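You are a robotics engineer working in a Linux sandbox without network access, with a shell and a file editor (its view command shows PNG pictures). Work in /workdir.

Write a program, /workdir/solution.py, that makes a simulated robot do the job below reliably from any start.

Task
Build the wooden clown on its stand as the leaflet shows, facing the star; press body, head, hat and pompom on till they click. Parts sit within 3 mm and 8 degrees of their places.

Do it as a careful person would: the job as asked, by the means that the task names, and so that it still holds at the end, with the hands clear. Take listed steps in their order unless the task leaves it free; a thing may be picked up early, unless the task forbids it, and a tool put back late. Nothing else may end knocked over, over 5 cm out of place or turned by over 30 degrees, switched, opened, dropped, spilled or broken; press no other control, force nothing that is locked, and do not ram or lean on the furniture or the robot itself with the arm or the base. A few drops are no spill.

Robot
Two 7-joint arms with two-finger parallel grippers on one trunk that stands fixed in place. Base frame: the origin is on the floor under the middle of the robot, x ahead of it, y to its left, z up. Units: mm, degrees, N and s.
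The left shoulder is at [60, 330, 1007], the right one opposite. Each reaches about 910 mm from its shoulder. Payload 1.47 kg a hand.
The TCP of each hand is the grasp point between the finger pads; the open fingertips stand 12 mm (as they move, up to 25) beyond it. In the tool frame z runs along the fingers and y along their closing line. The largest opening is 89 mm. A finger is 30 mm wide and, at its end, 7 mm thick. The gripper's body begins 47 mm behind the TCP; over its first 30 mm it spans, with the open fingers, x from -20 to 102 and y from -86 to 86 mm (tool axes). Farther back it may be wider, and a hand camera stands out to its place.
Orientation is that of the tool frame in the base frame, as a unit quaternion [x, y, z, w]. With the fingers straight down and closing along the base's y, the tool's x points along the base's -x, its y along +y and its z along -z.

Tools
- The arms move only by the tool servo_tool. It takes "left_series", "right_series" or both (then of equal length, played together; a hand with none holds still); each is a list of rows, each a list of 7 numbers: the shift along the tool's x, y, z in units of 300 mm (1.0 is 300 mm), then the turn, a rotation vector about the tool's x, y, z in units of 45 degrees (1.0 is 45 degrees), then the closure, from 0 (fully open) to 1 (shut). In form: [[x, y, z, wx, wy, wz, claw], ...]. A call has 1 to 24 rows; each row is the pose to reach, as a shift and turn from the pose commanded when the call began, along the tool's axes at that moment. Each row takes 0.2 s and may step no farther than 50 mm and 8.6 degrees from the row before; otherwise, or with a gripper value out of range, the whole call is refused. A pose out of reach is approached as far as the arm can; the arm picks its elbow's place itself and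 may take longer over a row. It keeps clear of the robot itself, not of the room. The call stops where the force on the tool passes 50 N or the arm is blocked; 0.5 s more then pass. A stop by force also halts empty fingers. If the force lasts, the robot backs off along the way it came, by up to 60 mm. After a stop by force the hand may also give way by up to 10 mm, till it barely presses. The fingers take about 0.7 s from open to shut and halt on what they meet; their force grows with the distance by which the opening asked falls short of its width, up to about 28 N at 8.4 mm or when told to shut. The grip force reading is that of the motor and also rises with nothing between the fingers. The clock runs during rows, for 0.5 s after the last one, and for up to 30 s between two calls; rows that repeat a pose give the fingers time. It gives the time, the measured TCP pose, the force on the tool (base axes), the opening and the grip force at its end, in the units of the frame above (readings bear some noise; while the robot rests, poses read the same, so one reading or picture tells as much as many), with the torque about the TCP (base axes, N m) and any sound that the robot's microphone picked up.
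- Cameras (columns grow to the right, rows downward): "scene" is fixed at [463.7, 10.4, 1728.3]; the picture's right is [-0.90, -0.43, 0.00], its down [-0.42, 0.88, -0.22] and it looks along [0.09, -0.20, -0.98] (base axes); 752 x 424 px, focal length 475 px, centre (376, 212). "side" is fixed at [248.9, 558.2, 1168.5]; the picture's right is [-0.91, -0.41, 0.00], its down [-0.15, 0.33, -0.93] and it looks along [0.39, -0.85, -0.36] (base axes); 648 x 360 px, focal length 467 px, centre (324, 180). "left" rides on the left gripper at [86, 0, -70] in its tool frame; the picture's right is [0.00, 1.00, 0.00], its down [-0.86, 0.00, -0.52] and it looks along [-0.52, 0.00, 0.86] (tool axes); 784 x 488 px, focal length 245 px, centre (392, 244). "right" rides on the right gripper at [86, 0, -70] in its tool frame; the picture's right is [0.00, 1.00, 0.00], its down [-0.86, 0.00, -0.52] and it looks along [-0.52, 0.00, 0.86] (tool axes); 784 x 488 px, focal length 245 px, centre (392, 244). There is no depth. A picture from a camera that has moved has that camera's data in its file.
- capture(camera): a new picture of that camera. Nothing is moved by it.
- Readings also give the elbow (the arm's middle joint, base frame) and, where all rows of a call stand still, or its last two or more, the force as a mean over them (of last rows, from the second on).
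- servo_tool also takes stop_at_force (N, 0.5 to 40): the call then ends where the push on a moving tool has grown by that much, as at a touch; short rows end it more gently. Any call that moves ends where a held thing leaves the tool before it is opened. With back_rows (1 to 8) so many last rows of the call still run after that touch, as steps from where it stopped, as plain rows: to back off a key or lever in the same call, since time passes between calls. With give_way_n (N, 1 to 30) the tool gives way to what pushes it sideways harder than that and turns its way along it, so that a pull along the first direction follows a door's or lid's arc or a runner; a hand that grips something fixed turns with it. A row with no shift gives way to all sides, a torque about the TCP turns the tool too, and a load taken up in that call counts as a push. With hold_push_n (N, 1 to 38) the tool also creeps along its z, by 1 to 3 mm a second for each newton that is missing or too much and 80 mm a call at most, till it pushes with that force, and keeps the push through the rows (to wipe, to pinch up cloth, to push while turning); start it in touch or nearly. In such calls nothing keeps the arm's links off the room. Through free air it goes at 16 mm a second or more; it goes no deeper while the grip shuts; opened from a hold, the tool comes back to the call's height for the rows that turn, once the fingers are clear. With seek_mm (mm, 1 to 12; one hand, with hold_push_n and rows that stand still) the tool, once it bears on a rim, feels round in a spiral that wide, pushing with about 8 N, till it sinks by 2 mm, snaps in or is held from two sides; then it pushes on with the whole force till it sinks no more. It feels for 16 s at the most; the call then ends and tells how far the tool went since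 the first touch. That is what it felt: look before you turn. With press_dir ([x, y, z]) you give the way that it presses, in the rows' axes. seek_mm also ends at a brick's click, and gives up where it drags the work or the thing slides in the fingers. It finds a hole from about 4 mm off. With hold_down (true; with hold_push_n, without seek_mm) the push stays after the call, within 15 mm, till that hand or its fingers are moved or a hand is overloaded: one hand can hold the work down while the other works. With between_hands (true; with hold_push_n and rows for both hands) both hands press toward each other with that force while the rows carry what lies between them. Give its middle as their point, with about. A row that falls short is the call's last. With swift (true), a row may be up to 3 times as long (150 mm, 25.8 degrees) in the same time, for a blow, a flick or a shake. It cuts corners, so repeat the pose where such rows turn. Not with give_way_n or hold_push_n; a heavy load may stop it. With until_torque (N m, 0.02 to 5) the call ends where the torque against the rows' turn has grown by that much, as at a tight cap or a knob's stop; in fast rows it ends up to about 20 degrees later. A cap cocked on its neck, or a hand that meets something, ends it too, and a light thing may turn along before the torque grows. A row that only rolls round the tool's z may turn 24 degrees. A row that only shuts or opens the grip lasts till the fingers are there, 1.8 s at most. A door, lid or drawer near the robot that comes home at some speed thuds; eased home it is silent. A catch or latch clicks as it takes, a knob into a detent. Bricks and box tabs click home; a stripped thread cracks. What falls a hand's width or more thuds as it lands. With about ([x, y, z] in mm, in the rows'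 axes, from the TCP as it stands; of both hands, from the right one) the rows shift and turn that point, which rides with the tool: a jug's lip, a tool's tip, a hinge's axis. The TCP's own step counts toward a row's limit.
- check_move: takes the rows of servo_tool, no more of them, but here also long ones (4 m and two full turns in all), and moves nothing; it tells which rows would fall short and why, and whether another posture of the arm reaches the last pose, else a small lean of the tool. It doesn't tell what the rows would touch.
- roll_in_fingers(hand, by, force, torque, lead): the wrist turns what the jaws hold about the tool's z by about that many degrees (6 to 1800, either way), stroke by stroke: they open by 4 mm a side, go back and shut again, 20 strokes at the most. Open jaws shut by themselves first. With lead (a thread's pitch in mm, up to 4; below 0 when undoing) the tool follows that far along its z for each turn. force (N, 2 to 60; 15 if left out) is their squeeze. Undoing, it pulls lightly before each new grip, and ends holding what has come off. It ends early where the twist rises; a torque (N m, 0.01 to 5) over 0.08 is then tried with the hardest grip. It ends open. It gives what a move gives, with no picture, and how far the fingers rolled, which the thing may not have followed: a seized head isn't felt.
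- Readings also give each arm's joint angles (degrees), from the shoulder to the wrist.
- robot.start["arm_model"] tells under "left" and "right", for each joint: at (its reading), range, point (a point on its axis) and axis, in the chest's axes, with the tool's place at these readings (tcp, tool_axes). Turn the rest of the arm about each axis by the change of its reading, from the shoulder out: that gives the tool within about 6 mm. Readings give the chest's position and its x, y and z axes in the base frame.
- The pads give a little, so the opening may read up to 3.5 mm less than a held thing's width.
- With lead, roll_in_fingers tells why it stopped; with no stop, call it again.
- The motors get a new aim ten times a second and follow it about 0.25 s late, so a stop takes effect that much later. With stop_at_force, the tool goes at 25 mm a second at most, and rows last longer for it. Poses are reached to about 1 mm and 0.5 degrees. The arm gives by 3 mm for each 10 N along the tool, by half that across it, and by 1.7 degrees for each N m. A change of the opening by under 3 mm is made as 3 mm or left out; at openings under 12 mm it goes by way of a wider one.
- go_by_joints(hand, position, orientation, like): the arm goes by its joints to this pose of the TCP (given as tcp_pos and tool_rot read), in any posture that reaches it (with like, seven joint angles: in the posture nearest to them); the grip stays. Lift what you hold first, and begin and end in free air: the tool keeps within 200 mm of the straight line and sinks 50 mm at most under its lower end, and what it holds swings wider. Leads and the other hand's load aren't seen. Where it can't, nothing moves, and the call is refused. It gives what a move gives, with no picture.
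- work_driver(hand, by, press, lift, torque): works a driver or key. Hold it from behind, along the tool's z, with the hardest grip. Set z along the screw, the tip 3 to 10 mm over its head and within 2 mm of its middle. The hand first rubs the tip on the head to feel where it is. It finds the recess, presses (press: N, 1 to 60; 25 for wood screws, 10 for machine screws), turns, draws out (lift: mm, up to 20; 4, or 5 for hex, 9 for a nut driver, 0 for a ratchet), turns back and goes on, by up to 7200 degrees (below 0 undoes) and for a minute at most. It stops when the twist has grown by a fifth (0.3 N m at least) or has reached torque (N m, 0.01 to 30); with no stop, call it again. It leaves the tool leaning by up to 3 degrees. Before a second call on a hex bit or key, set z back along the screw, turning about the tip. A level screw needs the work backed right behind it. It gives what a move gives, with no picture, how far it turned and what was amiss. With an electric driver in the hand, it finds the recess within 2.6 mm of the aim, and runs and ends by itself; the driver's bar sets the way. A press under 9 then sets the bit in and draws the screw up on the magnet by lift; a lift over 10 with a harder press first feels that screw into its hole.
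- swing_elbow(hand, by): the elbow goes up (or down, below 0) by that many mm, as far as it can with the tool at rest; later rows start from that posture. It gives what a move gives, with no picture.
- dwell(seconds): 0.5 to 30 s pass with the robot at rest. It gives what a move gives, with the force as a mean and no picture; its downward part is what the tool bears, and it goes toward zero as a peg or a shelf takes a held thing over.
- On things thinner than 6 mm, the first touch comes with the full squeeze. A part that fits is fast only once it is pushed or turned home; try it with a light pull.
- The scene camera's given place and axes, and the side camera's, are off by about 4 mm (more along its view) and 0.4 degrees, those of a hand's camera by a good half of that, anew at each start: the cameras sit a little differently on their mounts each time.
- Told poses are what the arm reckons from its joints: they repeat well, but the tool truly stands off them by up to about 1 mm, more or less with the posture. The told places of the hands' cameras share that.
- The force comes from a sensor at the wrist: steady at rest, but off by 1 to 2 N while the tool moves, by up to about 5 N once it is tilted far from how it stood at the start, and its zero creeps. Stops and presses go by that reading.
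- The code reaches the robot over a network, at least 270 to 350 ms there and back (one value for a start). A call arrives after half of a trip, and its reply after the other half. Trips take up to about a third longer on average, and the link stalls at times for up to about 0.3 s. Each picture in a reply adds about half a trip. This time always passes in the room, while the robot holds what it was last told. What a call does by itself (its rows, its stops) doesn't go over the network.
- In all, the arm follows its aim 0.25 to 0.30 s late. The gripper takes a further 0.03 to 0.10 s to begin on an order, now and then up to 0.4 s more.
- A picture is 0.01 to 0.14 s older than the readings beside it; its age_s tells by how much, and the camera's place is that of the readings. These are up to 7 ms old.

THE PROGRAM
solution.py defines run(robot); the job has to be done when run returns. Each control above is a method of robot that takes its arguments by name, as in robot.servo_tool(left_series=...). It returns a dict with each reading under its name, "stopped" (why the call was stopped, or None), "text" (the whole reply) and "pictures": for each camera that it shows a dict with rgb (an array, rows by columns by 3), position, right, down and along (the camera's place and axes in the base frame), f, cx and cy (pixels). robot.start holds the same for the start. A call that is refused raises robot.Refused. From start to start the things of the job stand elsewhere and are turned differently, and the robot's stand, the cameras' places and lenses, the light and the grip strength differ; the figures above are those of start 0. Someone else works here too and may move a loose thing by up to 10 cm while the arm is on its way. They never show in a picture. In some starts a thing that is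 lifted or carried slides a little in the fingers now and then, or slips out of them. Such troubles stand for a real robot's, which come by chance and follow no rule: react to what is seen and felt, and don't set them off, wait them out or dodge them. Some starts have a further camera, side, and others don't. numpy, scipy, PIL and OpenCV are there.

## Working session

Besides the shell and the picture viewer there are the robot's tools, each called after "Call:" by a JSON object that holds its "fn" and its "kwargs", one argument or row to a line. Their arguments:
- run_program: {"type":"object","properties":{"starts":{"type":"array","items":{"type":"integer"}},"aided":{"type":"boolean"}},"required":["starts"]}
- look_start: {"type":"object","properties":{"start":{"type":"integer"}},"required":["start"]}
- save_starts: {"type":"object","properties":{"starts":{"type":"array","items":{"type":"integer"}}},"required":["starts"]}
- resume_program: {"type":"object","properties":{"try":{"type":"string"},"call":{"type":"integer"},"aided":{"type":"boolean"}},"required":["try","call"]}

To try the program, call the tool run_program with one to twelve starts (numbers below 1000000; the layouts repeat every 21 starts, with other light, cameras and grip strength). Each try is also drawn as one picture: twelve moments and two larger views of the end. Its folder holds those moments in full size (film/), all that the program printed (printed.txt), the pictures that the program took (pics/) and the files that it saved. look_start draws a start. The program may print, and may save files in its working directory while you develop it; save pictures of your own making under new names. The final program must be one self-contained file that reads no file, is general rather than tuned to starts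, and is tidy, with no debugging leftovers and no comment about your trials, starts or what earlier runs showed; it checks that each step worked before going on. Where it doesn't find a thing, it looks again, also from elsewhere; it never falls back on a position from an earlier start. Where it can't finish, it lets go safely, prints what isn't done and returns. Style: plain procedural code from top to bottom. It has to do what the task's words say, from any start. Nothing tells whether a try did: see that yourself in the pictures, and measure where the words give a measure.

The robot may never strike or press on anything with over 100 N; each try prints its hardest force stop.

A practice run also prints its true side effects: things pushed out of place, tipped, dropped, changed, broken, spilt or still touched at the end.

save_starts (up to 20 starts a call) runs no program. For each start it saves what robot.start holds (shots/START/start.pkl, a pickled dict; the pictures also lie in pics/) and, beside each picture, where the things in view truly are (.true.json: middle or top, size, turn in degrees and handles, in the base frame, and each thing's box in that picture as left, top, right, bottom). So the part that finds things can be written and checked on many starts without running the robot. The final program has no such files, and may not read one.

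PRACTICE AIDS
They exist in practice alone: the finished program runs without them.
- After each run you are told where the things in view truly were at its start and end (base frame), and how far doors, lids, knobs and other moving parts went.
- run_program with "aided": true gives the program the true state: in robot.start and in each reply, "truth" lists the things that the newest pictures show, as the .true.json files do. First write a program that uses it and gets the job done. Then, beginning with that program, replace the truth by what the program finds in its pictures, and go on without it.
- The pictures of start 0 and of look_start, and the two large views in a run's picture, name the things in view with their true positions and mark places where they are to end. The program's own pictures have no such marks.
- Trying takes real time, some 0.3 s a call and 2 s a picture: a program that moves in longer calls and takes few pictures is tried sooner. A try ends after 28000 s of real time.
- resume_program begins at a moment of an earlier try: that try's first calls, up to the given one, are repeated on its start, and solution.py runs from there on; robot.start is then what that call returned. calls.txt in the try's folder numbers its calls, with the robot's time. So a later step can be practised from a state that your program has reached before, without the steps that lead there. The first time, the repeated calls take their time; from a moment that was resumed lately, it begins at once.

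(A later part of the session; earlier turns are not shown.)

```bash
cd /workdir && sed -n 330,650p src/g_hands.py
```

```text
    gaps = [min(hand_gap(np.array([tool, backed(tool, 20)]), opening, obstacles, 5).min(),
                room_gap(apply(tool, hand_points(opening))).min() + 3) for opening in openings]
    return [opening for opening, gap in zip(openings, gaps) if gap >= min(gaps[0], 4)][-1]


def reach_for(part, move):
    """Brings the open hand before a part and looks; gives the tool's pose for the grip."""
    hand, former = move['hand'], move['place']
    tool, part['pose'] = former @ move['grip'], former
    park(OTHER[hand])
    go_to_open(hand, tool, move['posture'], roomy_opening(tool, move['width'], obstacles_besides(part)))
    check_presence(part, snapshot(hand))
    change = part['pose'] @ invert(former)
    pads = backed(tool, 5 - fingertip(move['width']))[:3, 3]
    swing = turn('Z', 0 if part['kind'] in ROUND else to_vector(change[:3, :3])[2])
    return frame(apply(change, pads[None])[0] * [1, 1, 0] + pads * UP, swing) @ shifted(tool, -pads)


def go_to_open(hand, tool, posture, opening):
    """Brings a hand with some opening to where it comes in from; it travels with the narrower opening."""
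    if opening < ARMS[hand]['opening']:
        get_clear(hand)
        set_opening(hand, opening)
    go_to(hand, backed(tool, BACK_OFF), posture)
    if opening > ARMS[hand]['opening'] + 1:
        set_opening(hand, opening)


def come_in(hand, tool):
    """Comes in along the fingers; tells whether they got there."""
    glide(hand, [backed(tool, BACK_OFF - 12)])
    short = feel_to(hand, tool)
    if 1.0 < short < 4:
        glide(hand, [shifted(ARMS[hand]['pose'], UP)])
    return short < 4


def take_hold(hand, part, tool, width):
    arm = ARMS[hand]
    start = arm['pose']
    if come_in(hand, tool):
        set_opening(hand, 0)
        log('gripped', part['kind'], 'opening', arm['opening'], 'of', width)  # DEV
        if max(EMPTY, width - 14) < arm['opening'] < width + 5:
            across = arm['pose'][:3, 1]
            part['pose'] = shifted(part['pose'], across * (across @ (arm['pose'] - tool)[:3, 3]))
            grip = invert(arm['pose']) @ part['pose']
            arm.update(load=part, grip=grip, settled=grip, width=width, since=part.get('setbacks', 0))
            return
        set_opening(hand, max(width, arm['opening']) + PLAY)
    glide(hand, [start])
    part.update(misses=part.get('misses', 0) + 1, looked=False, fallen=True)
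    raise Setback('the %s hand got no hold of the %s' % (hand, part['kind']))


def let_go(hand):
    """Opens the fingers a little and backs off along them."""
    arm = ARMS[hand]
    arm['load'] = None
    set_opening(hand, max(arm['width'], arm['opening']) + PLAY)
    glide(hand, [backed(arm['pose'], BACK_OFF)], 10)


def put_away(hand, count=400):
    """Lays what a hand holds onto a free spot of the table, as low as it can lie while it is in the fingers."""
    arm = ARMS[hand]
    part = arm['load']
    if part is None:
        return
    park(OTHER[hand])
    kind, spots = part['kind'], free_spots(part, 4) or [arm['pose'][:3, 3]]
    axes = aim(RNG.uniform(-90, 90, count), RNG.uniform(0, 55, count), RNG.uniform(0, 360, count))
    tools = set_on_table(kind, axes @ arm['grip'][:3, :3], np.resize(spots, (count, 3))) @ invert(arm['grip'])
    corners = np.concatenate([piece['corners'] for piece in hand_pieces(arm['width'])])
    tools = shifted(tools, np.maximum(0, ROOM['top'] + 4 - apply(tools, corners)[..., 2].min(1))[:, None] * UP)
    costs, postures = rate(hand, tools, np.full(count, arm['width']), obstacles_besides(part), LIFT)
    costs += centre_of(dict(part, pose=tools @ arm['grip']))[:, 2] / 2
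    goal = shifted(arm['pose'], (ROOM['top'] + 20 - arm['pose'][2, 3]) * UP)
    for i in np.argsort(costs)[:min(6, np.isfinite(costs).sum())]:
        try:
            go_to(hand, shifted(tools[i], LIFT * UP), postures[i])
        except NoWay:
            continue
        goal = shifted(tools[i], -2 * UP)
        break
    feel_to(hand, goal, 3)
    let_go(hand)
    part.update(lost=True, fallen=True, misses=0)


def shove(part, move):
    """Pushes a part along with the shut fingers, or drags it along under their tips."""
    hand, way = move['hand'], unit(move['stroke'])
    arm = ARMS[hand]
    park(OTHER[hand])
    go_to_open(hand, move['tool'], move['posture'], 0)
    check_presence(part, snapshot(hand))
    arrived = come_in(hand, move['tool'])
    if arrived and move['on_top']:
        feel_to(hand, shifted(arm['pose'], -7 * UP), 3, 2)
        glide(hand, [arm['pose']] * 3 + [shifted(arm['pose'], move['stroke'])], 4, hold_push_n=7,
              press_dir=(-arm['pose'][2, :3]).tolist())
    elif arrived:
        feel_to(hand, shifted(arm['pose'], move['stroke']))
    pushed = (arm['pose'] - move['tool'])[:3, 3] @ way
    clear = shifted(arm['pose'], 6 * UP if move['on_top'] else -3 * way)
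    glide(hand, [clear, backed(clear, BACK_OFF)], 10)
    part.update(pose=shifted(part['pose'], max(0, pushed - 8) * way), lost=True, fallen=True, misses=0,
                shoves=part.get('shoves', 0) + 1)


def pick(part, move):
    hand, way = move['hand'], UP
    arm = ARMS[hand]
    take_hold(hand, part, reach_for(part, move), move['width'])
    if part['kind'] == 'balloon' and part['pose'][2, 2] > 0.9:      # its stick jams as it leans in the hole
        pivot, lean = apply(part['pose'], 7 * UP[None])[0], to_vector(swing_between(part['pose'][:3, 2], UP))
        feel_to(hand, frame(pivot, from_vector(min(4, length(lean)) * unit(lean))) @ shifted(arm['pose'], -pivot))
        way = part['pose'][:3, 2]
    if feel_to(hand, shifted(arm['pose'], LIFT * way), 12, 8) > LIFT - 15:
        let_go(hand)
        part.update(misses=part.get('misses', 0) + 1, looked=False, fallen=True)
        raise Setback('the %s is stuck' % part['kind'])
    check_hold(hand, [snapshot(hand)])


def set_down(part, move):
    hand = move['hand']
    arm = ARMS[hand]
    park(OTHER[hand])
    go_to(hand, shifted(move['place'] @ invert(arm['grip']), LIFT * UP), move['posture'])
    check_hold(hand, [snapshot(hand)])
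    tool = move['place'] @ invert(arm['grip'])
    tool = shifted(tool, max(0, 1 - room_gap(apply(tool, hand_points(arm['opening']))).min()) * UP)
    glide(hand, [shifted(tool, 15 * UP)])
    feel_to(hand, shifted(tool, -UP), 4, 3)
    let_go(hand)
    doubtful = abs(move['place'][2, 2]) < 0.999 or part['kind'] == 'pompom'
    part.update(pose=move['place'], looked=False, fallen=doubtful, misses=0)
    check_presence(part, snapshot(hand))


def meeting_place(part, move):
    """A pose of the part, low over a free stretch of table, at which both hands can hold it; with their postures."""
    taker, giver = move['hand'], OTHER[move['hand']]
    grips = {giver: invert(ARMS[giver]['grip']), taker: move['grip']}
    widths = {giver: ARMS[giver]['width'], taker: move['width']}
    across = unit(grips['right'][:3, 2] - grips['left'][:3, 2])
    count, obstacles = 1500, obstacles_besides(part)
    axes = (from_vector(RNG.normal(0, 22, (count, 3)) * [1, 0, 1]) @ turn('Y', RNG.uniform(0, 360, count))
            @ Rotation.align_vectors([0, 1, 0], across)[0].as_matrix())
    spots = RNG.uniform((ROOM['front'] + 50, -300, 60), (700, 150, 230), (count, 3)) + ROOM['top'] * UP
    places = frame(spots - axes @ MODELS[part['kind']]['middle'], axes)
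    flat = obstacles[thin_out(obstacles * [1, 1, 0], 12), :2]
    costs = ((spots[:, 2] - ROOM['top']) / 50 + np.maximum(0, 600 - spots[:, 0]) / 40
             + np.maximum(0, 60 - length(spots[:, None, :2] - flat).min(1)) / 30)
    live, postures = np.arange(count), {hand: np.zeros((count, 7)) for hand in HANDS}
    for hand in HANDS:
        tools = places[live] @ grips[hand]
        cost, postures[hand][live] = rate(hand, tools, np.full(len(live), widths[hand]), obstacles, 0, alone=True)
        costs[live] += cost + np.where(hand_gap(tools, widths[hand], obstacles, 30) > 25, 0, np.inf)
        live = live[np.isfinite(costs[live])]
    if len(live):
        live = live[arm_gaps('right', postures['right'][live], obstacles, postures['left'][live]) > 15]
    if not len(live):
        raise Setback('the hands find no place to meet')
    best = live[costs[live].argmin()]
    log('meeting', spots[best], 'cost %.1f' % costs[best], len(live), 'tools', [(places[best] @ grips[h])[:3, 2] for h in HANDS])  # DEV
    return places[best], {hand: postures[hand][best] for hand in HANDS}


def pass_over(part, move):
    taker, giver = move['hand'], OTHER[move['hand']]
    place, postures = meeting_place(part, move)
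    park(taker)
    travel(giver, postures[giver])
    fingers = hand_points(ARMS[giver]['width'] + PLAY)
    tool = part['pose'] @ move['grip']
    go_to_open(taker, tool, postures[taker], roomy_opening(tool, move['width'], apply(ARMS[giver]['pose'], fingers)))
    pictures = [snapshot(hand) for hand in HANDS]
    check_hold(giver, pictures)
    if hand_gap((part['pose'] @ move['grip'])[None], ARMS[taker]['opening'], apply(ARMS[giver]['pose'], fingers))[0] < 0:
        raise Setback('the fingers are in the way of each other')
    seen = refine(pictures, dict(part), known_things(part), (3, 2, 2), taker, (np.eye(3), (3, 3, 3), (1, 1, 1)))
    ARMS[giver]['load'], part['pose'] = None, seen['pose']
    try:
        take_hold(taker, part, seen['pose'] @ move['grip'], move['width'])
    except Setback:
        ARMS[giver]['load'] = part
        raise
    let_go(giver)
    check_hold(taker, [snapshot(hand) for hand in HANDS])


def side_views(hand, part, spot, coming):
    """Pictures of a held part and the peg at a spot, taken from two sides by the free hand."""
    pictures, carrier = [], the(STEPS[part['kind']]['carrier'])
    for side in (-35, 35):
        ideal = aim(heading(spot - ARMS[hand]['pivots'][0]) + side, 70)[:, 2]
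        try:
            pictures.append(watch(hand, spot + 5 * UP, ideal, [part, carrier], pictures, coming))
        except NoWay:
            break
    return pictures


def line_up(hand, part, seat, pictures):
    """Brings a held part just over its peg, looking again after each correction; gives the tool's pose at the seat."""
    arm, kind = ARMS[hand], part['kind']
    watching = bool(pictures)
    for _ in range(4):
        pictures = pictures + [snapshot(hand)]
        check_hold(hand, pictures)
        tool = aligned(kind, measure_seat(part, seat, pictures, hand), part['pose']) @ invert(arm['grip'])
        above = shifted(tool, (STEPS[kind]['entry'] + 4) * UP)
        shift, swing = (above - arm['pose'])[:3, 3], length(to_vector(above[:3, :3] @ arm['pose'][:3, :3].T))
        log('  line up: shift', shift, 'swing %.1f' % swing)  # DEV
        glide(hand, [shifted(above, 4 * UP)] * int(length(shift[:2]) > 2 or swing > 5) + [above], 10)
        if length((arm['pose'] - above)[:2, 3]) > 0.3:
            glide(hand, [above])
        if length(shift) < 2 and swing < 4:
            break
        pictures = [snapshot(OTHER[hand])] if watching else []
    return tool


def lower_onto(hand, part, seat, tool, drop):
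    """Slides a held part down its peg, to a height of drop over its seat, and makes sure that it is on."""
    arm, kind = ARMS[hand], part['kind']
    entry, clicks = STEPS[kind]['entry'], LINK['clicks']
    tool = shifted(tool, RNG.normal(0, min(0.4 * part.get('peg misses', 0), 1), 3) * [1, 1, 0])
    if feel_to(hand, shifted(tool, max(drop, entry - 7) * UP), 4, 1.5) < 4.5:
        feel_to(hand, shifted(tool, drop * UP), 6, 4)
    for _ in range(3):
        pictures = [snapshot(each) for each in HANDS]
        measure_hold(hand, pictures)
        place = measure_seat(part, seat, pictures, hand)
        side, height, tilt, spin = misfit(kind, part['pose'], place)
        log('descended', kind, 'side %.1f height %.1f of %.0f tilt %.1f spin %.1f' % (side, height, drop, tilt, spin), 'hand', (arm['pose'] - tool)[:3, 3], 'F', arm['force'])  # DEV
        if LINK['clicks'] == clicks and (side > 3.5 or height > entry - 2.5 or tilt > 25):
            break
        middle, upright = centre_of(part) if kind in ROUND else part['pose'][:3, 3], aligned(kind, place, part['pose'])
        swing = upright[:3, :3] @ part['pose'][:3, :3].T if tilt > 4 else turn('Z', -spin)
        goal = frame(middle, swing) @ shifted(arm['pose'], -middle)
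        if tilt > 4 or abs(spin) > 1.5:
            feel_to(hand, goal)
        down = height < drop + 3 + 1.5 * (kind in CLICKING) or LINK['clicks'] > clicks
        if down or feel_to(hand, shifted(goal, (drop - height) * UP), 8, 3) < 2:
            return
    else:
        if kind != 'shoe' or height < 25:
            return
    glide(hand, [shifted(arm['pose'], (tool[2, 3] + entry + HOVER - arm['pose'][2, 3]) * UP)], 6)
    part.update({'peg misses': part.get('peg misses', 0) + 1, 'fallen': True})
    ROOM['jostled'] = kind == 'balloon' or part['peg misses'] % 2 == 0
    raise Setback('the %s missed its peg' % kind)


def mount(part, move):
    hand, stand, kind = move['hand'], the('stand'), part['kind']
    arm, entry, clicks = ARMS[hand], STEPS[kind]['entry'], LINK['clicks']
    seat = min(free_seats(kind), key=lambda seat: misfit(kind, move['place'], place_of(kind, seat))[0])
    drop = max(0, misfit(kind, move['place'], place_of(kind, seat))[1])
    tool = move['place'] @ invert(arm['grip'])
    coming = inverse(hand, np.array([tool, backed(tool, BACK_OFF)]), move['posture'], 14)[0]
    park(OTHER[hand])
    try:
        go_to(hand, shifted(tool, (entry - drop + HOVER) * UP), move['posture'])
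        check_presence(stand, snapshot(hand))
        pictures = side_views(OTHER[hand], part, place_of(kind, seat)[:3, 3] + entry * UP, coming)
        lower_onto(hand, part, seat, line_up(hand, part, seat, pictures), drop)
        if DEV.get('peg press'): clicks += 1  # DEV
        if kind in CLICKING and LINK['clicks'] == clicks:
            press(hand)
        let_go(hand)
    finally:
        if not holder_of(part) and misfit(kind, part['pose'], place_of(kind, seat))[0] < 8:    # let go, or slipped out
            part.update(seat=seat, pose=place_of(kind, seat), clicked=LINK['clicks'] > clicks, lost=False,
                        fault='is not checked')
    judge_seat(part, [snapshot(hand), snapshot(OTHER[hand])])


def straighten(part, place):
    """Takes a placed part again, and turns it and pushes it to where it belongs."""
    kind = part['kind']
    move = plan_touch(part, *grips_for(part), aligned(kind, place, part['pose']))
    hand, clicks = move['hand'], LINK['clicks']
    take_hold(hand, part, reach_for(part, move), move['width'])
    goal = aligned(kind, place, part['pose']) @ invert(ARMS[hand]['grip'])
    feel_to(hand, shifted(goal, max(0, misfit(kind, part['pose'], place)[1]) * UP), 8, 2)
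    feel_to(hand, goal, 8, 2)
    if kind in CLICKING and not part['clicked'] and LINK['clicks'] == clicks:
        press(hand)
    let_go(hand)
    part.update(pose=place, clicked=part['clicked'] or LINK['clicks'] > clicks)


def press_home(part, place):
    """Presses on the top of a placed part with the fingertips, which hold its peg between them."""
    move = plan_touch(part, *pressing_grips(part['kind']), part['pose'])
    hand, clicks = move['hand'], LINK['clicks']
    ARMS[hand]['width'] = move['width']
    if come_in(hand, reach_for(part, move)):
        set_opening(hand, 0)
        press(hand)
    let_go(hand)
    part.update(pose=place, clicked=LINK['clicks'] > clicks, misses=part.get('misses', 0) + 1)


def put_right(part):
    """Takes a closer look at a placed part that seems faulty, and mends what this shows."""
    pictures = views_of(centre_of(part), (68, 55, 20)[:2 + (part['kind'] in SPINS)], [part])
    place = judge_seat(part, pictures) if pictures else part['pose']
    if part['fault']:
        part['corrections'] = part.get('corrections', 0) + 1
    if part['fault'] == 'is off its peg':
        part.update(lost=True, fallen=True)
    elif part['fault'] == 'has not clicked':
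        press_home(part, place)
    elif part['fault'] == 'sits askew':
        straighten(part, place)
```

```bash
cd /workdir && cat src/f_plan.py
```

```text
# ---------------------------------------------------------------- planning grips

TIP_SPOTS = ((0, 5.2), (0, 3.8), (11.2, 3.5), (-11.2, 3.5))    # on the pad: off its middle, and back from its tip
DEEP_SPOTS = ((0, 12), (0, 6), (8, 7), (-8, 7))
PINCHES = dict(     # where the pads meet a part, its width there, their closing line, an axis it may turn about, a cost
    shoe=[((0, 0, 6.5), 20.8, 0, None, 0), ((0, -9.4, 5.2), 23.0, 0, None, 0), ((0, -18.8, 5.2), 23.0, 0, None, 0.5),
          ((0, -10, 5.2), 40.9, 1, None, 2.5)],
    frill=[((0, 0, 6.5), 25.8, 0, None, 0)],
    bead=[((0, 0, 12), 25.6, 0, None, 0)],
    body=[((0, 0, 18), 58.4, 0, None, 0), ((0, 0, 18), 37.6, 1, None, 0)],
    arm=[((3, 0, 8), 15.0, 1, 0, 1.5), ((18, 0, 8), 14.2, 1, 0, 0), ((28, 0, 8), 13.6, 1, 0, 0),
         ((19.1, 0, 8), 53.8, 0, None, 1.5)],
    ruff=[((0, 0, 6.5), 53.0, 0, None, 0)],
    head=[((0, 0, 20), 46.4, 0, 2, 0)],
    hair=[((0, 0, 6.5), 44.0, 0, None, 0)],
    hat=[((0, 0, 6.5), 29.0, 0, None, 0)],
    pompom=[((0, 0, 6.5), 17.0, 0, None, 0)],
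    balloon=[((0, 0, 101), 26.7, 0, None, 0), ((0, 0, 64), 4.9, 0, None, 0), ((0, 0, 45), 4.9, 0, None, 0)])
PLAY = 8.0             # by so much the fingers open wider than a part, at least
BACK_OFF = 45.0        # from so far back along the fingers a hand comes in
HOVER = 14.0           # so high over its peg a part is lined up
LIFT = 35.0            # so high a part is raised before it is carried off
REGRIP_COST = 7.0


def grips_for(part):
    """Ways to hold a part: the tool's poses in the part's frame, the widths held, and a cost for slight holds."""
    kind, up = part['kind'], part['pose'][2, :3]
    spots = np.array(DEEP_SPOTS if kind in ('bead', 'body', 'head', 'balloon') else TIP_SPOTS, float)
    pitches = np.arange(0, 181 if kind in ROUND else 360, 15.0)
    found = []
    for middle, width, closing, axis, toll in PINCHES[kind]:
        lines = np.eye(3)[[closing]]
        if axis is not None:
            level = unit(np.cross(np.eye(3)[axis], up + 1e-3))
            lines = from_vector(np.arange(0, 180, 15.0)[:, None] * np.eye(3)[axis]) @ level
        down = np.eye(3)[2 if axis is None else axis] * -1
        axes = np.stack([np.cross(lines, down), lines, np.tile(down, (len(lines), 1))], -1)
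        axes = (axes[:, None, None] @ turn('YZ', pitches[:, None], np.array([0, 180]))).reshape(-1, 3, 3)
        held = frame(np.c_[-spots[:, 0], 0 * spots[:, 0], spots[:, 1] - fingertip(width)])
        tools = (frame(middle, axes[:, None]) @ held).reshape(-1, 4, 4)
        slight = np.tile(4 / np.minimum(15 - np.abs(spots[:, 0]), spots[:, 1]), len(axes))
        if kind == 'arm':
            pin = apply(invert(tools), MODELS[kind]['marks'])
            slight += 2 * ((np.abs(pin[..., 0]) < 17) & (pin[..., 2] < fingertip(width) + 2)).mean(1)
        fits = hand_gap(tools, width + 4, MODELS[kind]['points'][::2], 2) > 0.8
        found.append((tools[fits], np.full(fits.sum(), width), slight[fits] + toll))
    return [np.concatenate(column) for column in zip(*found)]


def odd_grips(part, count=1000):
    """Like grips_for, for a part that is hard to get at: any way from above in which the pads squeeze it squarely."""
    model = MODELS[part['kind']]
    points = model['points'][thin_out(model['points'], 2 + model['radius'] / 20)]
    tilts, lying = RNG.uniform(0, 75, count), apply(part['pose'], points)
    rolls = RNG.choice([0, 180], count) + RNG.uniform(-90, 90, count) * np.minimum(1, 12 / (tilts + 1))
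    axes = aim(RNG.uniform(-90, 90, count), tilts, rolls)
    tips = lying[RNG.integers(len(points), size=(2, count))].mean(0)
    tips += (axes @ RNG.uniform((-14, 0, 0), (14, 0, 12), (count, 3))[..., None])[..., 0]
    tips[:, 2] = np.maximum(tips[:, 2], lying[:, 2].min() + 2 + np.abs(axes[:, 2, :2]) @ (15.5, 22))
    tips, axes = apply(invert(part['pose']), tips), part['pose'][:3, :3].T @ axes
    local = apply(invert(frame(tips, axes)), points)
    margins = np.minimum(15 - np.abs(local[..., 0]), -local[..., 2])
    across = np.where((margins > 0) & (local[..., 2] > -38), local[..., 1], np.nan)
    across[:, 0] = np.where(np.isnan(across).all(1), 0, across[:, 0])
    sides = np.nanmin(across, 1), np.nanmax(across, 1)
    touching = [np.abs(across - side[:, None]) < 0.7 for side in sides]
    first, second = ((local * touch[..., None]).sum(1) / touch.sum(1)[:, None] for touch in touching)
    margins = np.minimum(*[np.where(touch, margins, 0).max(1) for touch in touching])
    widths = np.ceil((sides[1] - sides[0]) / 2) * 2
    skews = angle_between(second - first, (0, 1, 0))
    good = (margins > 3) & (skews < 22) & (widths > 3) & (widths < 70)
    tips, axes, widths = (tips + axes[:, :, 1] * (sides[0] + sides[1])[:, None] / 2)[good], axes[good], widths[good]
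    tools = backed(frame(tips, axes), fingertip(widths)[:, None])
    fits = np.zeros(len(tools), bool)
    for width in np.unique(widths):
        fits[widths == width] = hand_gap(tools[widths == width], width + 4, points, 2) > 0.8
    slight = 2 + (4 / np.maximum(margins, 1) + skews / 10)[good] + length(tips - model['middle']) / 15
    return tools[fits], widths[fits], slight[fits]


def flip(kind):
    """Turns a two-sided ring over, in its own frame."""
    return frame(2 * MODELS[kind]['middle'][2] * UP, turn('X', 180))


def alike_poses(kind, pose):
    """All the poses in which a part fills the same place."""
    if kind not in ROUND:
        return pose[None]
    up = pose[2, :3]
    spins = frame(rotation=turn('Z', np.arange(0, 360, 15.0) + (heading(up) + 90 if abs(up[2]) < 0.9 else 0)))
    return pose @ (np.r_[spins, spins @ flip(kind)] if kind in TWO_SIDED and up[2] < 0.7 else spins)


def rate(hand, tools, widths, obstacles, rise, alone=False):
    """What it costs a hand to hold something at each tool pose, to back off and to rise; and its postures."""
    costs, postures = np.full(len(tools), np.inf), np.zeros((len(tools), 7))
    wrists = backed(tools, 250)[:, :3, 3]
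    near = np.flatnonzero((length(wrists - ARMS[hand]['pivots'][1]) < 740) & (room_gap(wrists) > 55))
    smear = np.concatenate([obstacles - drop * UP for drop in np.linspace(0, rise, int(rise / 5) + 2)])
    smear = np.concatenate([obstacles, smear[thin_out(smear, 3)]])
    smear = smear[smear[:, 2] > ROOM['top']]
    for width in np.unique(widths[near]):
        live = near[widths[near] == width]
        for opening in (width, width + PLAY):
            corners = np.concatenate([piece['corners'] for piece in hand_pieces(opening)])
            live = live[room_gap(apply(tools[live], corners[:16])).min(1) > 1]
            live = live[room_gap(apply(tools[live], corners[16:])).min(1) > 3]
        if not len(live):
            continue
        joints, reached = inverse(hand, tools[live])
        live, joints = live[reached], joints[reached]
        gaps = np.full(len(live), 12.0)
        for opening in (width + PLAY, width):
            gaps = np.minimum(gaps, hand_gap(tools[live], opening, smear, 12))
            live, joints, gaps = live[gaps > 1], joints[gaps > 1], gaps[gaps > 1]
        if not len(live):
            continue
        fine = hand_gap(backed(tools[live], BACK_OFF / 2), width + PLAY, obstacles, 12) > 1
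        effort, room = 0, 60
        for poses in (tools[live], backed(tools[live], BACK_OFF), shifted(tools[live], rise * UP)):
            moved, reached = inverse(hand, poses, joints, 9)
            fine &= reached & (np.abs(moved - joints).max(1) < 40)
            effort = np.maximum(effort, strain(moved))
            room = np.minimum(room, arm_gaps(hand, moved, obstacles, None if alone else ARMS[OTHER[hand]]['parked']))
        sight = angle_between(tools[live, :3, :3] @ (-1, 0, 1), -UP)
        cost = (4 * effort + 3 * np.maximum(0, 1 - gaps / 8) ** 2 + 3 * np.maximum(0, 1 - room / 40) ** 2
                + 0.5 * (sight / 45) ** 2)
        costs[live], postures[live] = np.where(fine & (room > 8), cost, np.inf), joints
    return costs, postures


def rate_places(hand, places, grips, widths, obstacles, rise, load=None):
    """For rows of alike part poses and some grips: the least costs, with their part poses and postures.

    It costs more if the points of a load can't be brought in along the fingers.
    """
    tools = places[:, None] @ grips[None, :, None]
    shape, tools = tools.shape[:3], tools.reshape(-1, 4, 4)
    costs, postures = rate(hand, tools, np.broadcast_to(widths[:, None], shape).ravel(), obstacles, rise)
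    live = np.isfinite(costs)
    if load is not None and live.any():
        swept = load - tools[live, None, None, :3, 2] * np.arange(10, 61, 10)[:, None, None]
        costs[live] += 6 * (KDTree(obstacles).query(swept, distance_upper_bound=6)[0].min((1, 2)) < 6)
    costs = costs.reshape(shape)
    row, grip, best = np.arange(len(places))[:, None], np.arange(len(grips)), costs.argmin(2)
    return costs.min(2), places[row, best], postures.reshape(shape + (7,))[row, grip, best]


def seats_of(kind):
    return [frame(seat[:3], turn('Z', seat[3])) for seat in STEPS[kind]['seats']]


def holder_of(part):
    return next((hand for hand in HANDS if ARMS[hand]['load'] is part), None)


def obstacles_besides(part):
    return np.concatenate([points_of([thing for thing in standing_things() if thing is not part]), ROOM['clutter']])


def rate_seats(hand, part, seats, grips, widths):
    """Like rate_places, for the best of some seats.  A ring may be let go higher up its peg, at a cost."""
    kind, obstacles, entry = part['kind'], obstacles_besides(part), STEPS[part['kind']]['entry']
    costs, places, postures = np.full(len(grips), np.inf), np.zeros((len(grips), 4, 4)), np.zeros((len(grips), 7))
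    stick = seats[0][:3, 3] + np.arange(entry + HOVER, 125, 6)[:, None] * UP if kind == 'balloon' else None
    highest = 22 if kind == 'shoe' else (entry - 7) * (kind in LOOSE)
    for drop in [drop for drop in (0, 6, 13, 22, 33) if drop <= highest]:
        toll = np.sqrt(drop / 4) * (1 if kind in ROUND else 2.5)
        open_ = np.flatnonzero(costs > toll + 1)
        rows = np.concatenate([alike_poses(kind, shifted(seat, drop * UP)) for seat in seats])[None]
        rated = rate_places(hand, rows, grips[open_], widths[open_], obstacles, entry - drop + HOVER, stick)
        cost, place, posture = (column[0] for column in rated)
        better = cost + toll < costs[open_]
        chosen = open_[better]
        costs[chosen], places[chosen], postures[chosen] = cost[better] + toll, place[better], posture[better]
    return costs, places, postures


def free_spots(part, count):
    """Roomy spots on the table, within easy reach."""
    spots = np.mgrid[ROOM['front'] + 65:730:12, ROOM['wall'] + 110:170:12].reshape(2, -1).T
    taken = obstacles_besides(part)
    room = length(spots[:, None] - taken[thin_out(taken * [1, 1, 0], 6), :2]).min(1) - MODELS[part['kind']]['radius']
    worth = np.where(room > 8, np.minimum(room, 50) - length(spots - (600, -90)) / 12, -np.inf)
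    found = []
    while len(found) < count and np.isfinite(worth.max()):
        found.append(np.r_[spots[worth.argmax()], 0])
        worth[length(spots - found[-1][:2]) < 90] = -np.inf
    return found


def resting_places(part):
    """Rows of alike poses in which a part may be set down, and what each costs."""
    kind = part['kind']
    rests, others = [np.eye(3)] * (kind not in ('arm', 'balloon')), MODELS[kind]['rests']
    while len(others) and len(rests) < 4:
        close = angle_between(others[:, None, 2], others[:, 2]) < 25
        common = close.sum(1).argmax()
        if all(angle_between(others[common, 2], rest[2]) > 40 for rest in rests) and not (
                kind in ROUND and any(abs(others[common, 2, 2] - rest[2, 2]) < 0.3 for rest in rests)):
            rests.append(others[common])
        others = others[~close[common]]
    rows, costs = [], []
    for spot in free_spots(part, 3):
        for rest in rests:
            flat = abs(rest[2, 2]) > 0.95
            for yaw in [0] if flat and kind in ROUND else range(0, 360, 30):
                rows.append(alike_poses(kind, set_on_table(kind, turn('Z', yaw) @ rest, spot)))
                costs.append(0.0 if flat else 2.0)
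    widest = max(map(len, rows), default=1)
    return np.array([np.resize(row, (widest, 4, 4)) for row in rows]).reshape(-1, widest, 4, 4), np.array(costs)


def rate_meetings(grips, widths):
    """For each pair of grips what it costs that both hands hold the part at once."""
    gaps = np.full((len(grips), len(grips)), -1.0)
    apart = angle_between(grips[:, None, :3, 2], grips[:, :3, 2])
    for width in np.unique(widths):
        for i in np.flatnonzero(widths == width):
            others = np.flatnonzero(apart[i] > 80)
            points = hand_points(width + PLAY)
            points = apply(grips[i], points[(points[:, 2] > -12) | (np.arange(len(points)) % 4 == 0)])
            for other in np.unique(widths[others]):
                same = others[widths[others] == other]
                gaps[i, same] = hand_gap(grips[same], other + PLAY, points, 10)
    gaps = np.minimum(gaps, gaps.T)
    return np.where(gaps > 2.5, 4 * np.maximum(0, 1 - gaps / 9) ** 2 + ((apart - 150) / 60) ** 2, np.inf)


def first_holds(part, obstacles):
    """Grips, their widths, their costs as later grips, and for each hand their rating as the first grip."""
    grips, widths, slight = grips_for(part)
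    hand = holder_of(part)
    if hand:
        grips, widths = np.r_[[invert(ARMS[hand]['grip'])], grips], np.r_[ARMS[hand]['width'], widths]
        costs = np.r_[0, np.full(len(slight), np.inf)]
        return grips, widths, np.r_[np.inf, slight], {hand: [costs], OTHER[hand]: [costs + np.inf]}
    plain, rounds = len(grips), 12 + 4 * min(part.get('setbacks', 0), 4)
    picks = rate_picks(part, alike_poses(part['kind'], part['pose']), grips, widths, slight, obstacles)
    if min(picks[hand][0].min() for hand in HANDS) > 6:
        odd = [np.concatenate(column) for column in zip(*[odd_grips(part) for _ in range(rounds)])]
        more = rate_picks(part, part['pose'][None], *odd, obstacles)
        grips, widths, slight = map(np.concatenate, zip((grips, widths, slight), odd))
        picks = {hand: list(map(np.concatenate, zip(picks[hand], more[hand]))) for hand in HANDS}
    slight[plain:] = np.inf
    return grips, widths, slight, picks


def pick_cost(part, obstacles=None):
    picks = first_holds(part, obstacles_besides(part) if obstacles is None else obstacles)[3]
    return min(rating[0].min() for rating in picks.values())


def rate_picks(part, poses, grips, widths, slight, obstacles):
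    """For each hand, how well some grips lift a part from where it lies.  After misses, chance has a say."""
    picks = {}
    for hand in HANDS:
        costs, places, postures = (column[0] for column in rate_places(hand, poses[None], grips, widths, obstacles, LIFT))
        picks[hand] = [costs + slight + part.get('misses', 0) * RNG.random(len(grips)), places, postures]
    return picks


def plan_moves(part, seats, shun_hold=False):
    """The cheapest way that takes a part to a seat, by way of other grips if need be, up to where it is let go.

    A move names an action ('pick', 'pass', 'set down' or 'mount'), the hand, the grip with its
    width and, except for passing, the part's pose and the arm's posture.  There are no moves if
    there is no way.  A hold that is shunned is changed before the part is mounted.
    """
    grips, widths, slight, picks = first_holds(part, obstacles_besides(part))
    index = np.flatnonzero(np.isfinite(np.minimum(*[picks[hand][0] for hand in HANDS])))
    if not len(index):
        return []
    for regrip in (False, True):
        if regrip:
            spare = RNG.permutation(np.flatnonzero(np.isfinite(slight)))[:900]
            ranks = [picks[hand][0] for hand in HANDS] + [np.full(len(grips), np.inf) for hand in HANDS]
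            for hand, rank in zip(HANDS, ranks[2:]):
                rank[spare] = rate_seats(hand, part, seats, grips[spare], widths[spare])[0] + slight[spare]
            best = [np.argsort(rank + 1.5 * RNG.random(len(rank)))[:min(50, np.isfinite(rank).sum())] for rank in ranks]
            index = np.unique(np.concatenate(best + [spare[:50]]))
        mounts = {hand: rate_seats(hand, part, seats, grips[index], widths[index]) for hand in HANDS}
        if shun_hold:
            mounts[holder_of(part)][0][0] = np.inf
        ways = {hand: mounts[hand][0][None] for hand in HANDS}
        if regrip:
            places, tolls = resting_places(part)
            rests = {hand: rate_places(hand, places, grips[index], widths[index], obstacles_besides(part), LIFT)
                     for hand in HANDS}
            meetings = rate_meetings(grips[index], widths[index])
            for _ in range(3):
                onward = {hand: ways[hand].min(0) + slight[index] + REGRIP_COST for hand in HANDS}
                from_rest = tolls + np.minimum(*[(rests[hand][0] + onward[hand]).min(1) for hand in HANDS])
                ways = {hand: np.r_[mounts[hand][0][None], meetings.T + onward[OTHER[hand]][:, None],
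                                    rests[hand][0] + from_rest[:, None]] for hand in HANDS}
        totals = np.array([picks[hand][0][index] + ways[hand].min(0) for hand in HANDS])
        if totals.min() < REGRIP_COST + 3 * (not holder_of(part)):
            break
    if not np.isfinite(totals.min()):
        return []
    hand, i = HANDS[totals.min(1).argmin()], totals.min(0).argmin()
    log('plan', part['kind'], hand, 'total %.1f' % totals.min(), 'first %.1f' % picks[hand][0][index[i]], 'grips', len(grips), len(index))  # DEV
    moves = [] if holder_of(part) else [move_of('pick', hand, grips, widths, picks[hand], index[i])]
    while 0 < ways[hand][:, i].argmin() <= len(index):
        hand, i = OTHER[hand], ways[hand][:, i].argmin() - 1
        moves.append(dict(action='pass', hand=hand, grip=grips[index[i]], width=widths[index[i]]))
    row = ways[hand][:, i].argmin() - 1 - len(index)
    action, rated = ('mount', mounts[hand]) if row < 0 else ('set down', [column[row] for column in rests[hand]])
    return moves + [move_of(action, hand, grips[index], widths[index], rated, i)]


def move_of(action, hand, grips, widths, rated, i):
    return dict(action=action, hand=hand, grip=grips[i], width=widths[i], place=rated[1][i], posture=rated[2][i])


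def plan_aside(part):
    """Moves that take a part out of the way in good time, if the growing clown would hem it in."""
    kind, kinds = part['kind'], list(STEPS)
    earlier = kinds[:kinds.index(kind)]
    clown = [dict(kind=each, pose=the('stand')['pose'] @ seat) for each in earlier + ['arm'] * (kind == 'arm')
             for seat in seats_of(each)]
    coming = points_of(clown + [thing for thing in known_things(part) if thing['kind'] not in earlier])
    coming = np.concatenate([coming, ROOM['clutter']])
    limit = pick_cost(part, coming) - REGRIP_COST
    if limit < 0:
        return []
    obstacles, choices = obstacles_besides(part), []
    grips, widths, slight, picks = first_holds(part, obstacles)
    spots = [spot for spot in free_spots(part, 5) if length(spot[:2] - the('stand')['pose'][:2, 3]) > 120]
    axes = turn('Z', np.arange(0, 360, 20.0)) @ part['pose'][:3, :3]
    for hand in HANDS:
        index = np.argsort(picks[hand][0])[:min(40, (picks[hand][0] < limit).sum())]
        for spot in spots if len(index) else []:
            places = set_on_table(kind, axes, spot)[None]
            rated = [column[0] for column in rate_places(hand, places, grips[index], widths[index], obstacles, LIFT)]
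            totals = picks[hand][0][index] + rated[0]
            choices.append((totals.min(), [move_of('pick', hand, grips, widths, picks[hand], index[totals.argmin()]),
                                           move_of('set down', hand, grips[index], widths[index], rated, totals.argmin())]))
    cost, moves = min(choices, key=lambda choice: choice[0], default=(np.inf, []))
    log('aside', kind, 'limit %.1f cost %.1f' % (limit, cost))  # DEV
    if np.isfinite(cost):
        return moves
    return [move for move in plan_shove(part, coming) if move['frees']] if limit > 3 else []


def shoving_tools(own, way, count=1200):
    """Poses of the shut fingers for moving a part (its points) some way: behind it, or on it if it is low.

    Also gives how far each is behind the part, and a cost for glancing pushes.
    """
    middle, bottom, top = own.mean(0), own[:, 2].min(), own[:, 2].max()
    axes = aim(RNG.uniform(-110, 110, count), RNG.uniform(0, 65, count), RNG.choice(4, count) * 90 + RNG.normal(0, 5, count))
    on_top = RNG.random(count) < 0.4 * (top - bottom < 18)
    behind, aside = RNG.uniform((5, -12), (25, 12), (count, 2)).T * ~on_top
    rear = middle + np.c_[-behind - ((middle - own) @ way).max(), aside] @ [way, np.cross(UP, way)]
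    rear[:, 2] = bottom
    crest = own[own[:, 2] > top - 1.5]
    crest = crest[length(crest - middle).argmin()]
    corners = np.concatenate([piece['corners'] for piece in hand_pieces(0)[:2]]) @ np.swapaxes(axes, 1, 2)
    lowest = corners[..., 2:] < corners[..., 2:].min(1, keepdims=True) + 1.5
    tools = frame(np.where(on_top[:, None], crest, rear) + 3 * UP - (corners * lowest).sum(1) / lowest.sum(1), axes)
    costs = np.where(on_top, 3, 3 * (1 - np.abs(way @ axes[:, :, :2]).max(1)) + np.abs(aside) / 5)
    return tools, behind, np.where(on_top | (axes[:, :, 2] @ way > -0.5), costs + RNG.random(count), np.inf)


def plan_shove(part, coming):
    """The best shove, as a list of one move or none, that frees a hemmed-in part of some coming obstacles."""
    model, start, own = MODELS[part['kind']], part['pose'], points_of([part])
    obstacles, strokes, choices = obstacles_besides(part), np.arange(0, 76, 5.0), []
    near = obstacles[length(obstacles - centre_of(part)) < model['radius'] + 90]
    for way in turn('Z', np.arange(0, 360, 30.0) + heading(the('stand')['pose'][:3, 0]))[:, :, 0]:
        gaps = distance_to(model['core'], apply(invert(shifted(start, strokes[:, None] * way)), near)).min(1, initial=20)
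        ends = own[::10] + strokes[:, None, None] * way
        free = (gaps > min(gaps[0], 2) - 2) & (edge_gap(ends).min(1) > min(25, edge_gap(own).min() - 1))
        stroke = strokes[np.minimum.accumulate(free & (ends[..., 0].min(1) > ROOM['front'] + 45))].max(initial=0)
        if stroke < 25:
            continue
        tools, behind, slight = shoving_tools(own, way)
        pushes, shut, moves = (stroke + np.maximum(0, behind - 8))[:, None] * way, np.zeros(len(tools)), []
        for hand in HANDS:
            costs, postures = rate(hand, tools, shut, np.r_[obstacles, own], 0)
            costs += slight
            for share in (0.25, 0.5, 0.75, 1):
                live = np.isfinite(costs)
                costs[live] += rate(hand, shifted(tools, share * pushes)[live], shut[live], obstacles, 0)[0] / 4
            i = costs.argmin()
            moves.append(dict(action='shove', cost=costs[i], hand=hand, tool=tools[i], posture=postures[i],
                              stroke=pushes[i], on_top=behind[i] == 0))
        move = min(moves, key=lambda move: move['cost'])
        if np.isfinite(move['cost']):
            pushed = dict(part, pose=shifted(start, stroke * way))
            cost, apart = pick_cost(pushed, coming), length(centre_of(pushed) - centre_of(the('stand')))
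            move.update(cost=move['cost'] + 2 * min(15, cost) - apart / 8, frees=np.isfinite(cost))
            choices.append(move)
            log('shove', heading(way).round(), stroke, move['hand'], 'on top' * int(move['on_top']), 'cost %.1f' % move['cost'])  # DEV
    return sorted(choices, key=lambda move: move['cost'])[:1]


def plan_touch(part, grips, widths, slight, goal):
    """The best of some grips for taking a placed part where it is, and moving it a little to a goal."""
    lying, obstacles = alike_poses(part['kind'], part['pose'])[None], obstacles_besides(part)
    change, choices = goal @ invert(part['pose']), []
    for hand in HANDS:
        rated = [column[0] for column in rate_places(hand, lying, grips, widths, obstacles, 0)]
        costs = rated[0] + slight + part.get('misses', 0) * RNG.random(len(grips))
        live = np.flatnonzero(np.isfinite(costs))
        costs[live] += rate(hand, change @ rated[1][live] @ grips[live], widths[live], obstacles, 0)[0]
        choices.append((costs.min(), move_of('pick', hand, grips, widths, rated, costs.argmin())))
    cost, move = min(choices, key=lambda choice: choice[0])
    log('plan touch', part['kind'], move['hand'], 'cost %.1f' % cost, 'tilt %.0f' % angle_between((move['place'] @ move['grip'])[:3, 2], -UP))  # DEV
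    if not np.isfinite(cost):
        raise Setback('no hand gets at the %s in its place' % part['kind'])
    return move


def pressing_grips(kind):
    """Grips of the peg on top of a part in which the lowest edges of the fingertips bear on the part."""
    height, width = CLICKING[kind]
    azimuths, tilts, rolls = np.array(np.meshgrid(np.arange(0, 1 if kind in ROUND else 360, 15.0),
                                                  np.arange(10, 51, 10.0), (0.0, 180.0))).reshape(3, -1)
    corners = np.c_[np.where(rolls == 0, -14, 14), 0 * rolls, 0 * rolls + fingertip(width)]
    grips = frame((height + 1.2) * UP, aim(azimuths, tilts, rolls)) @ frame(-corners)
    return grips, np.full(len(grips), width), tilts / 15
```

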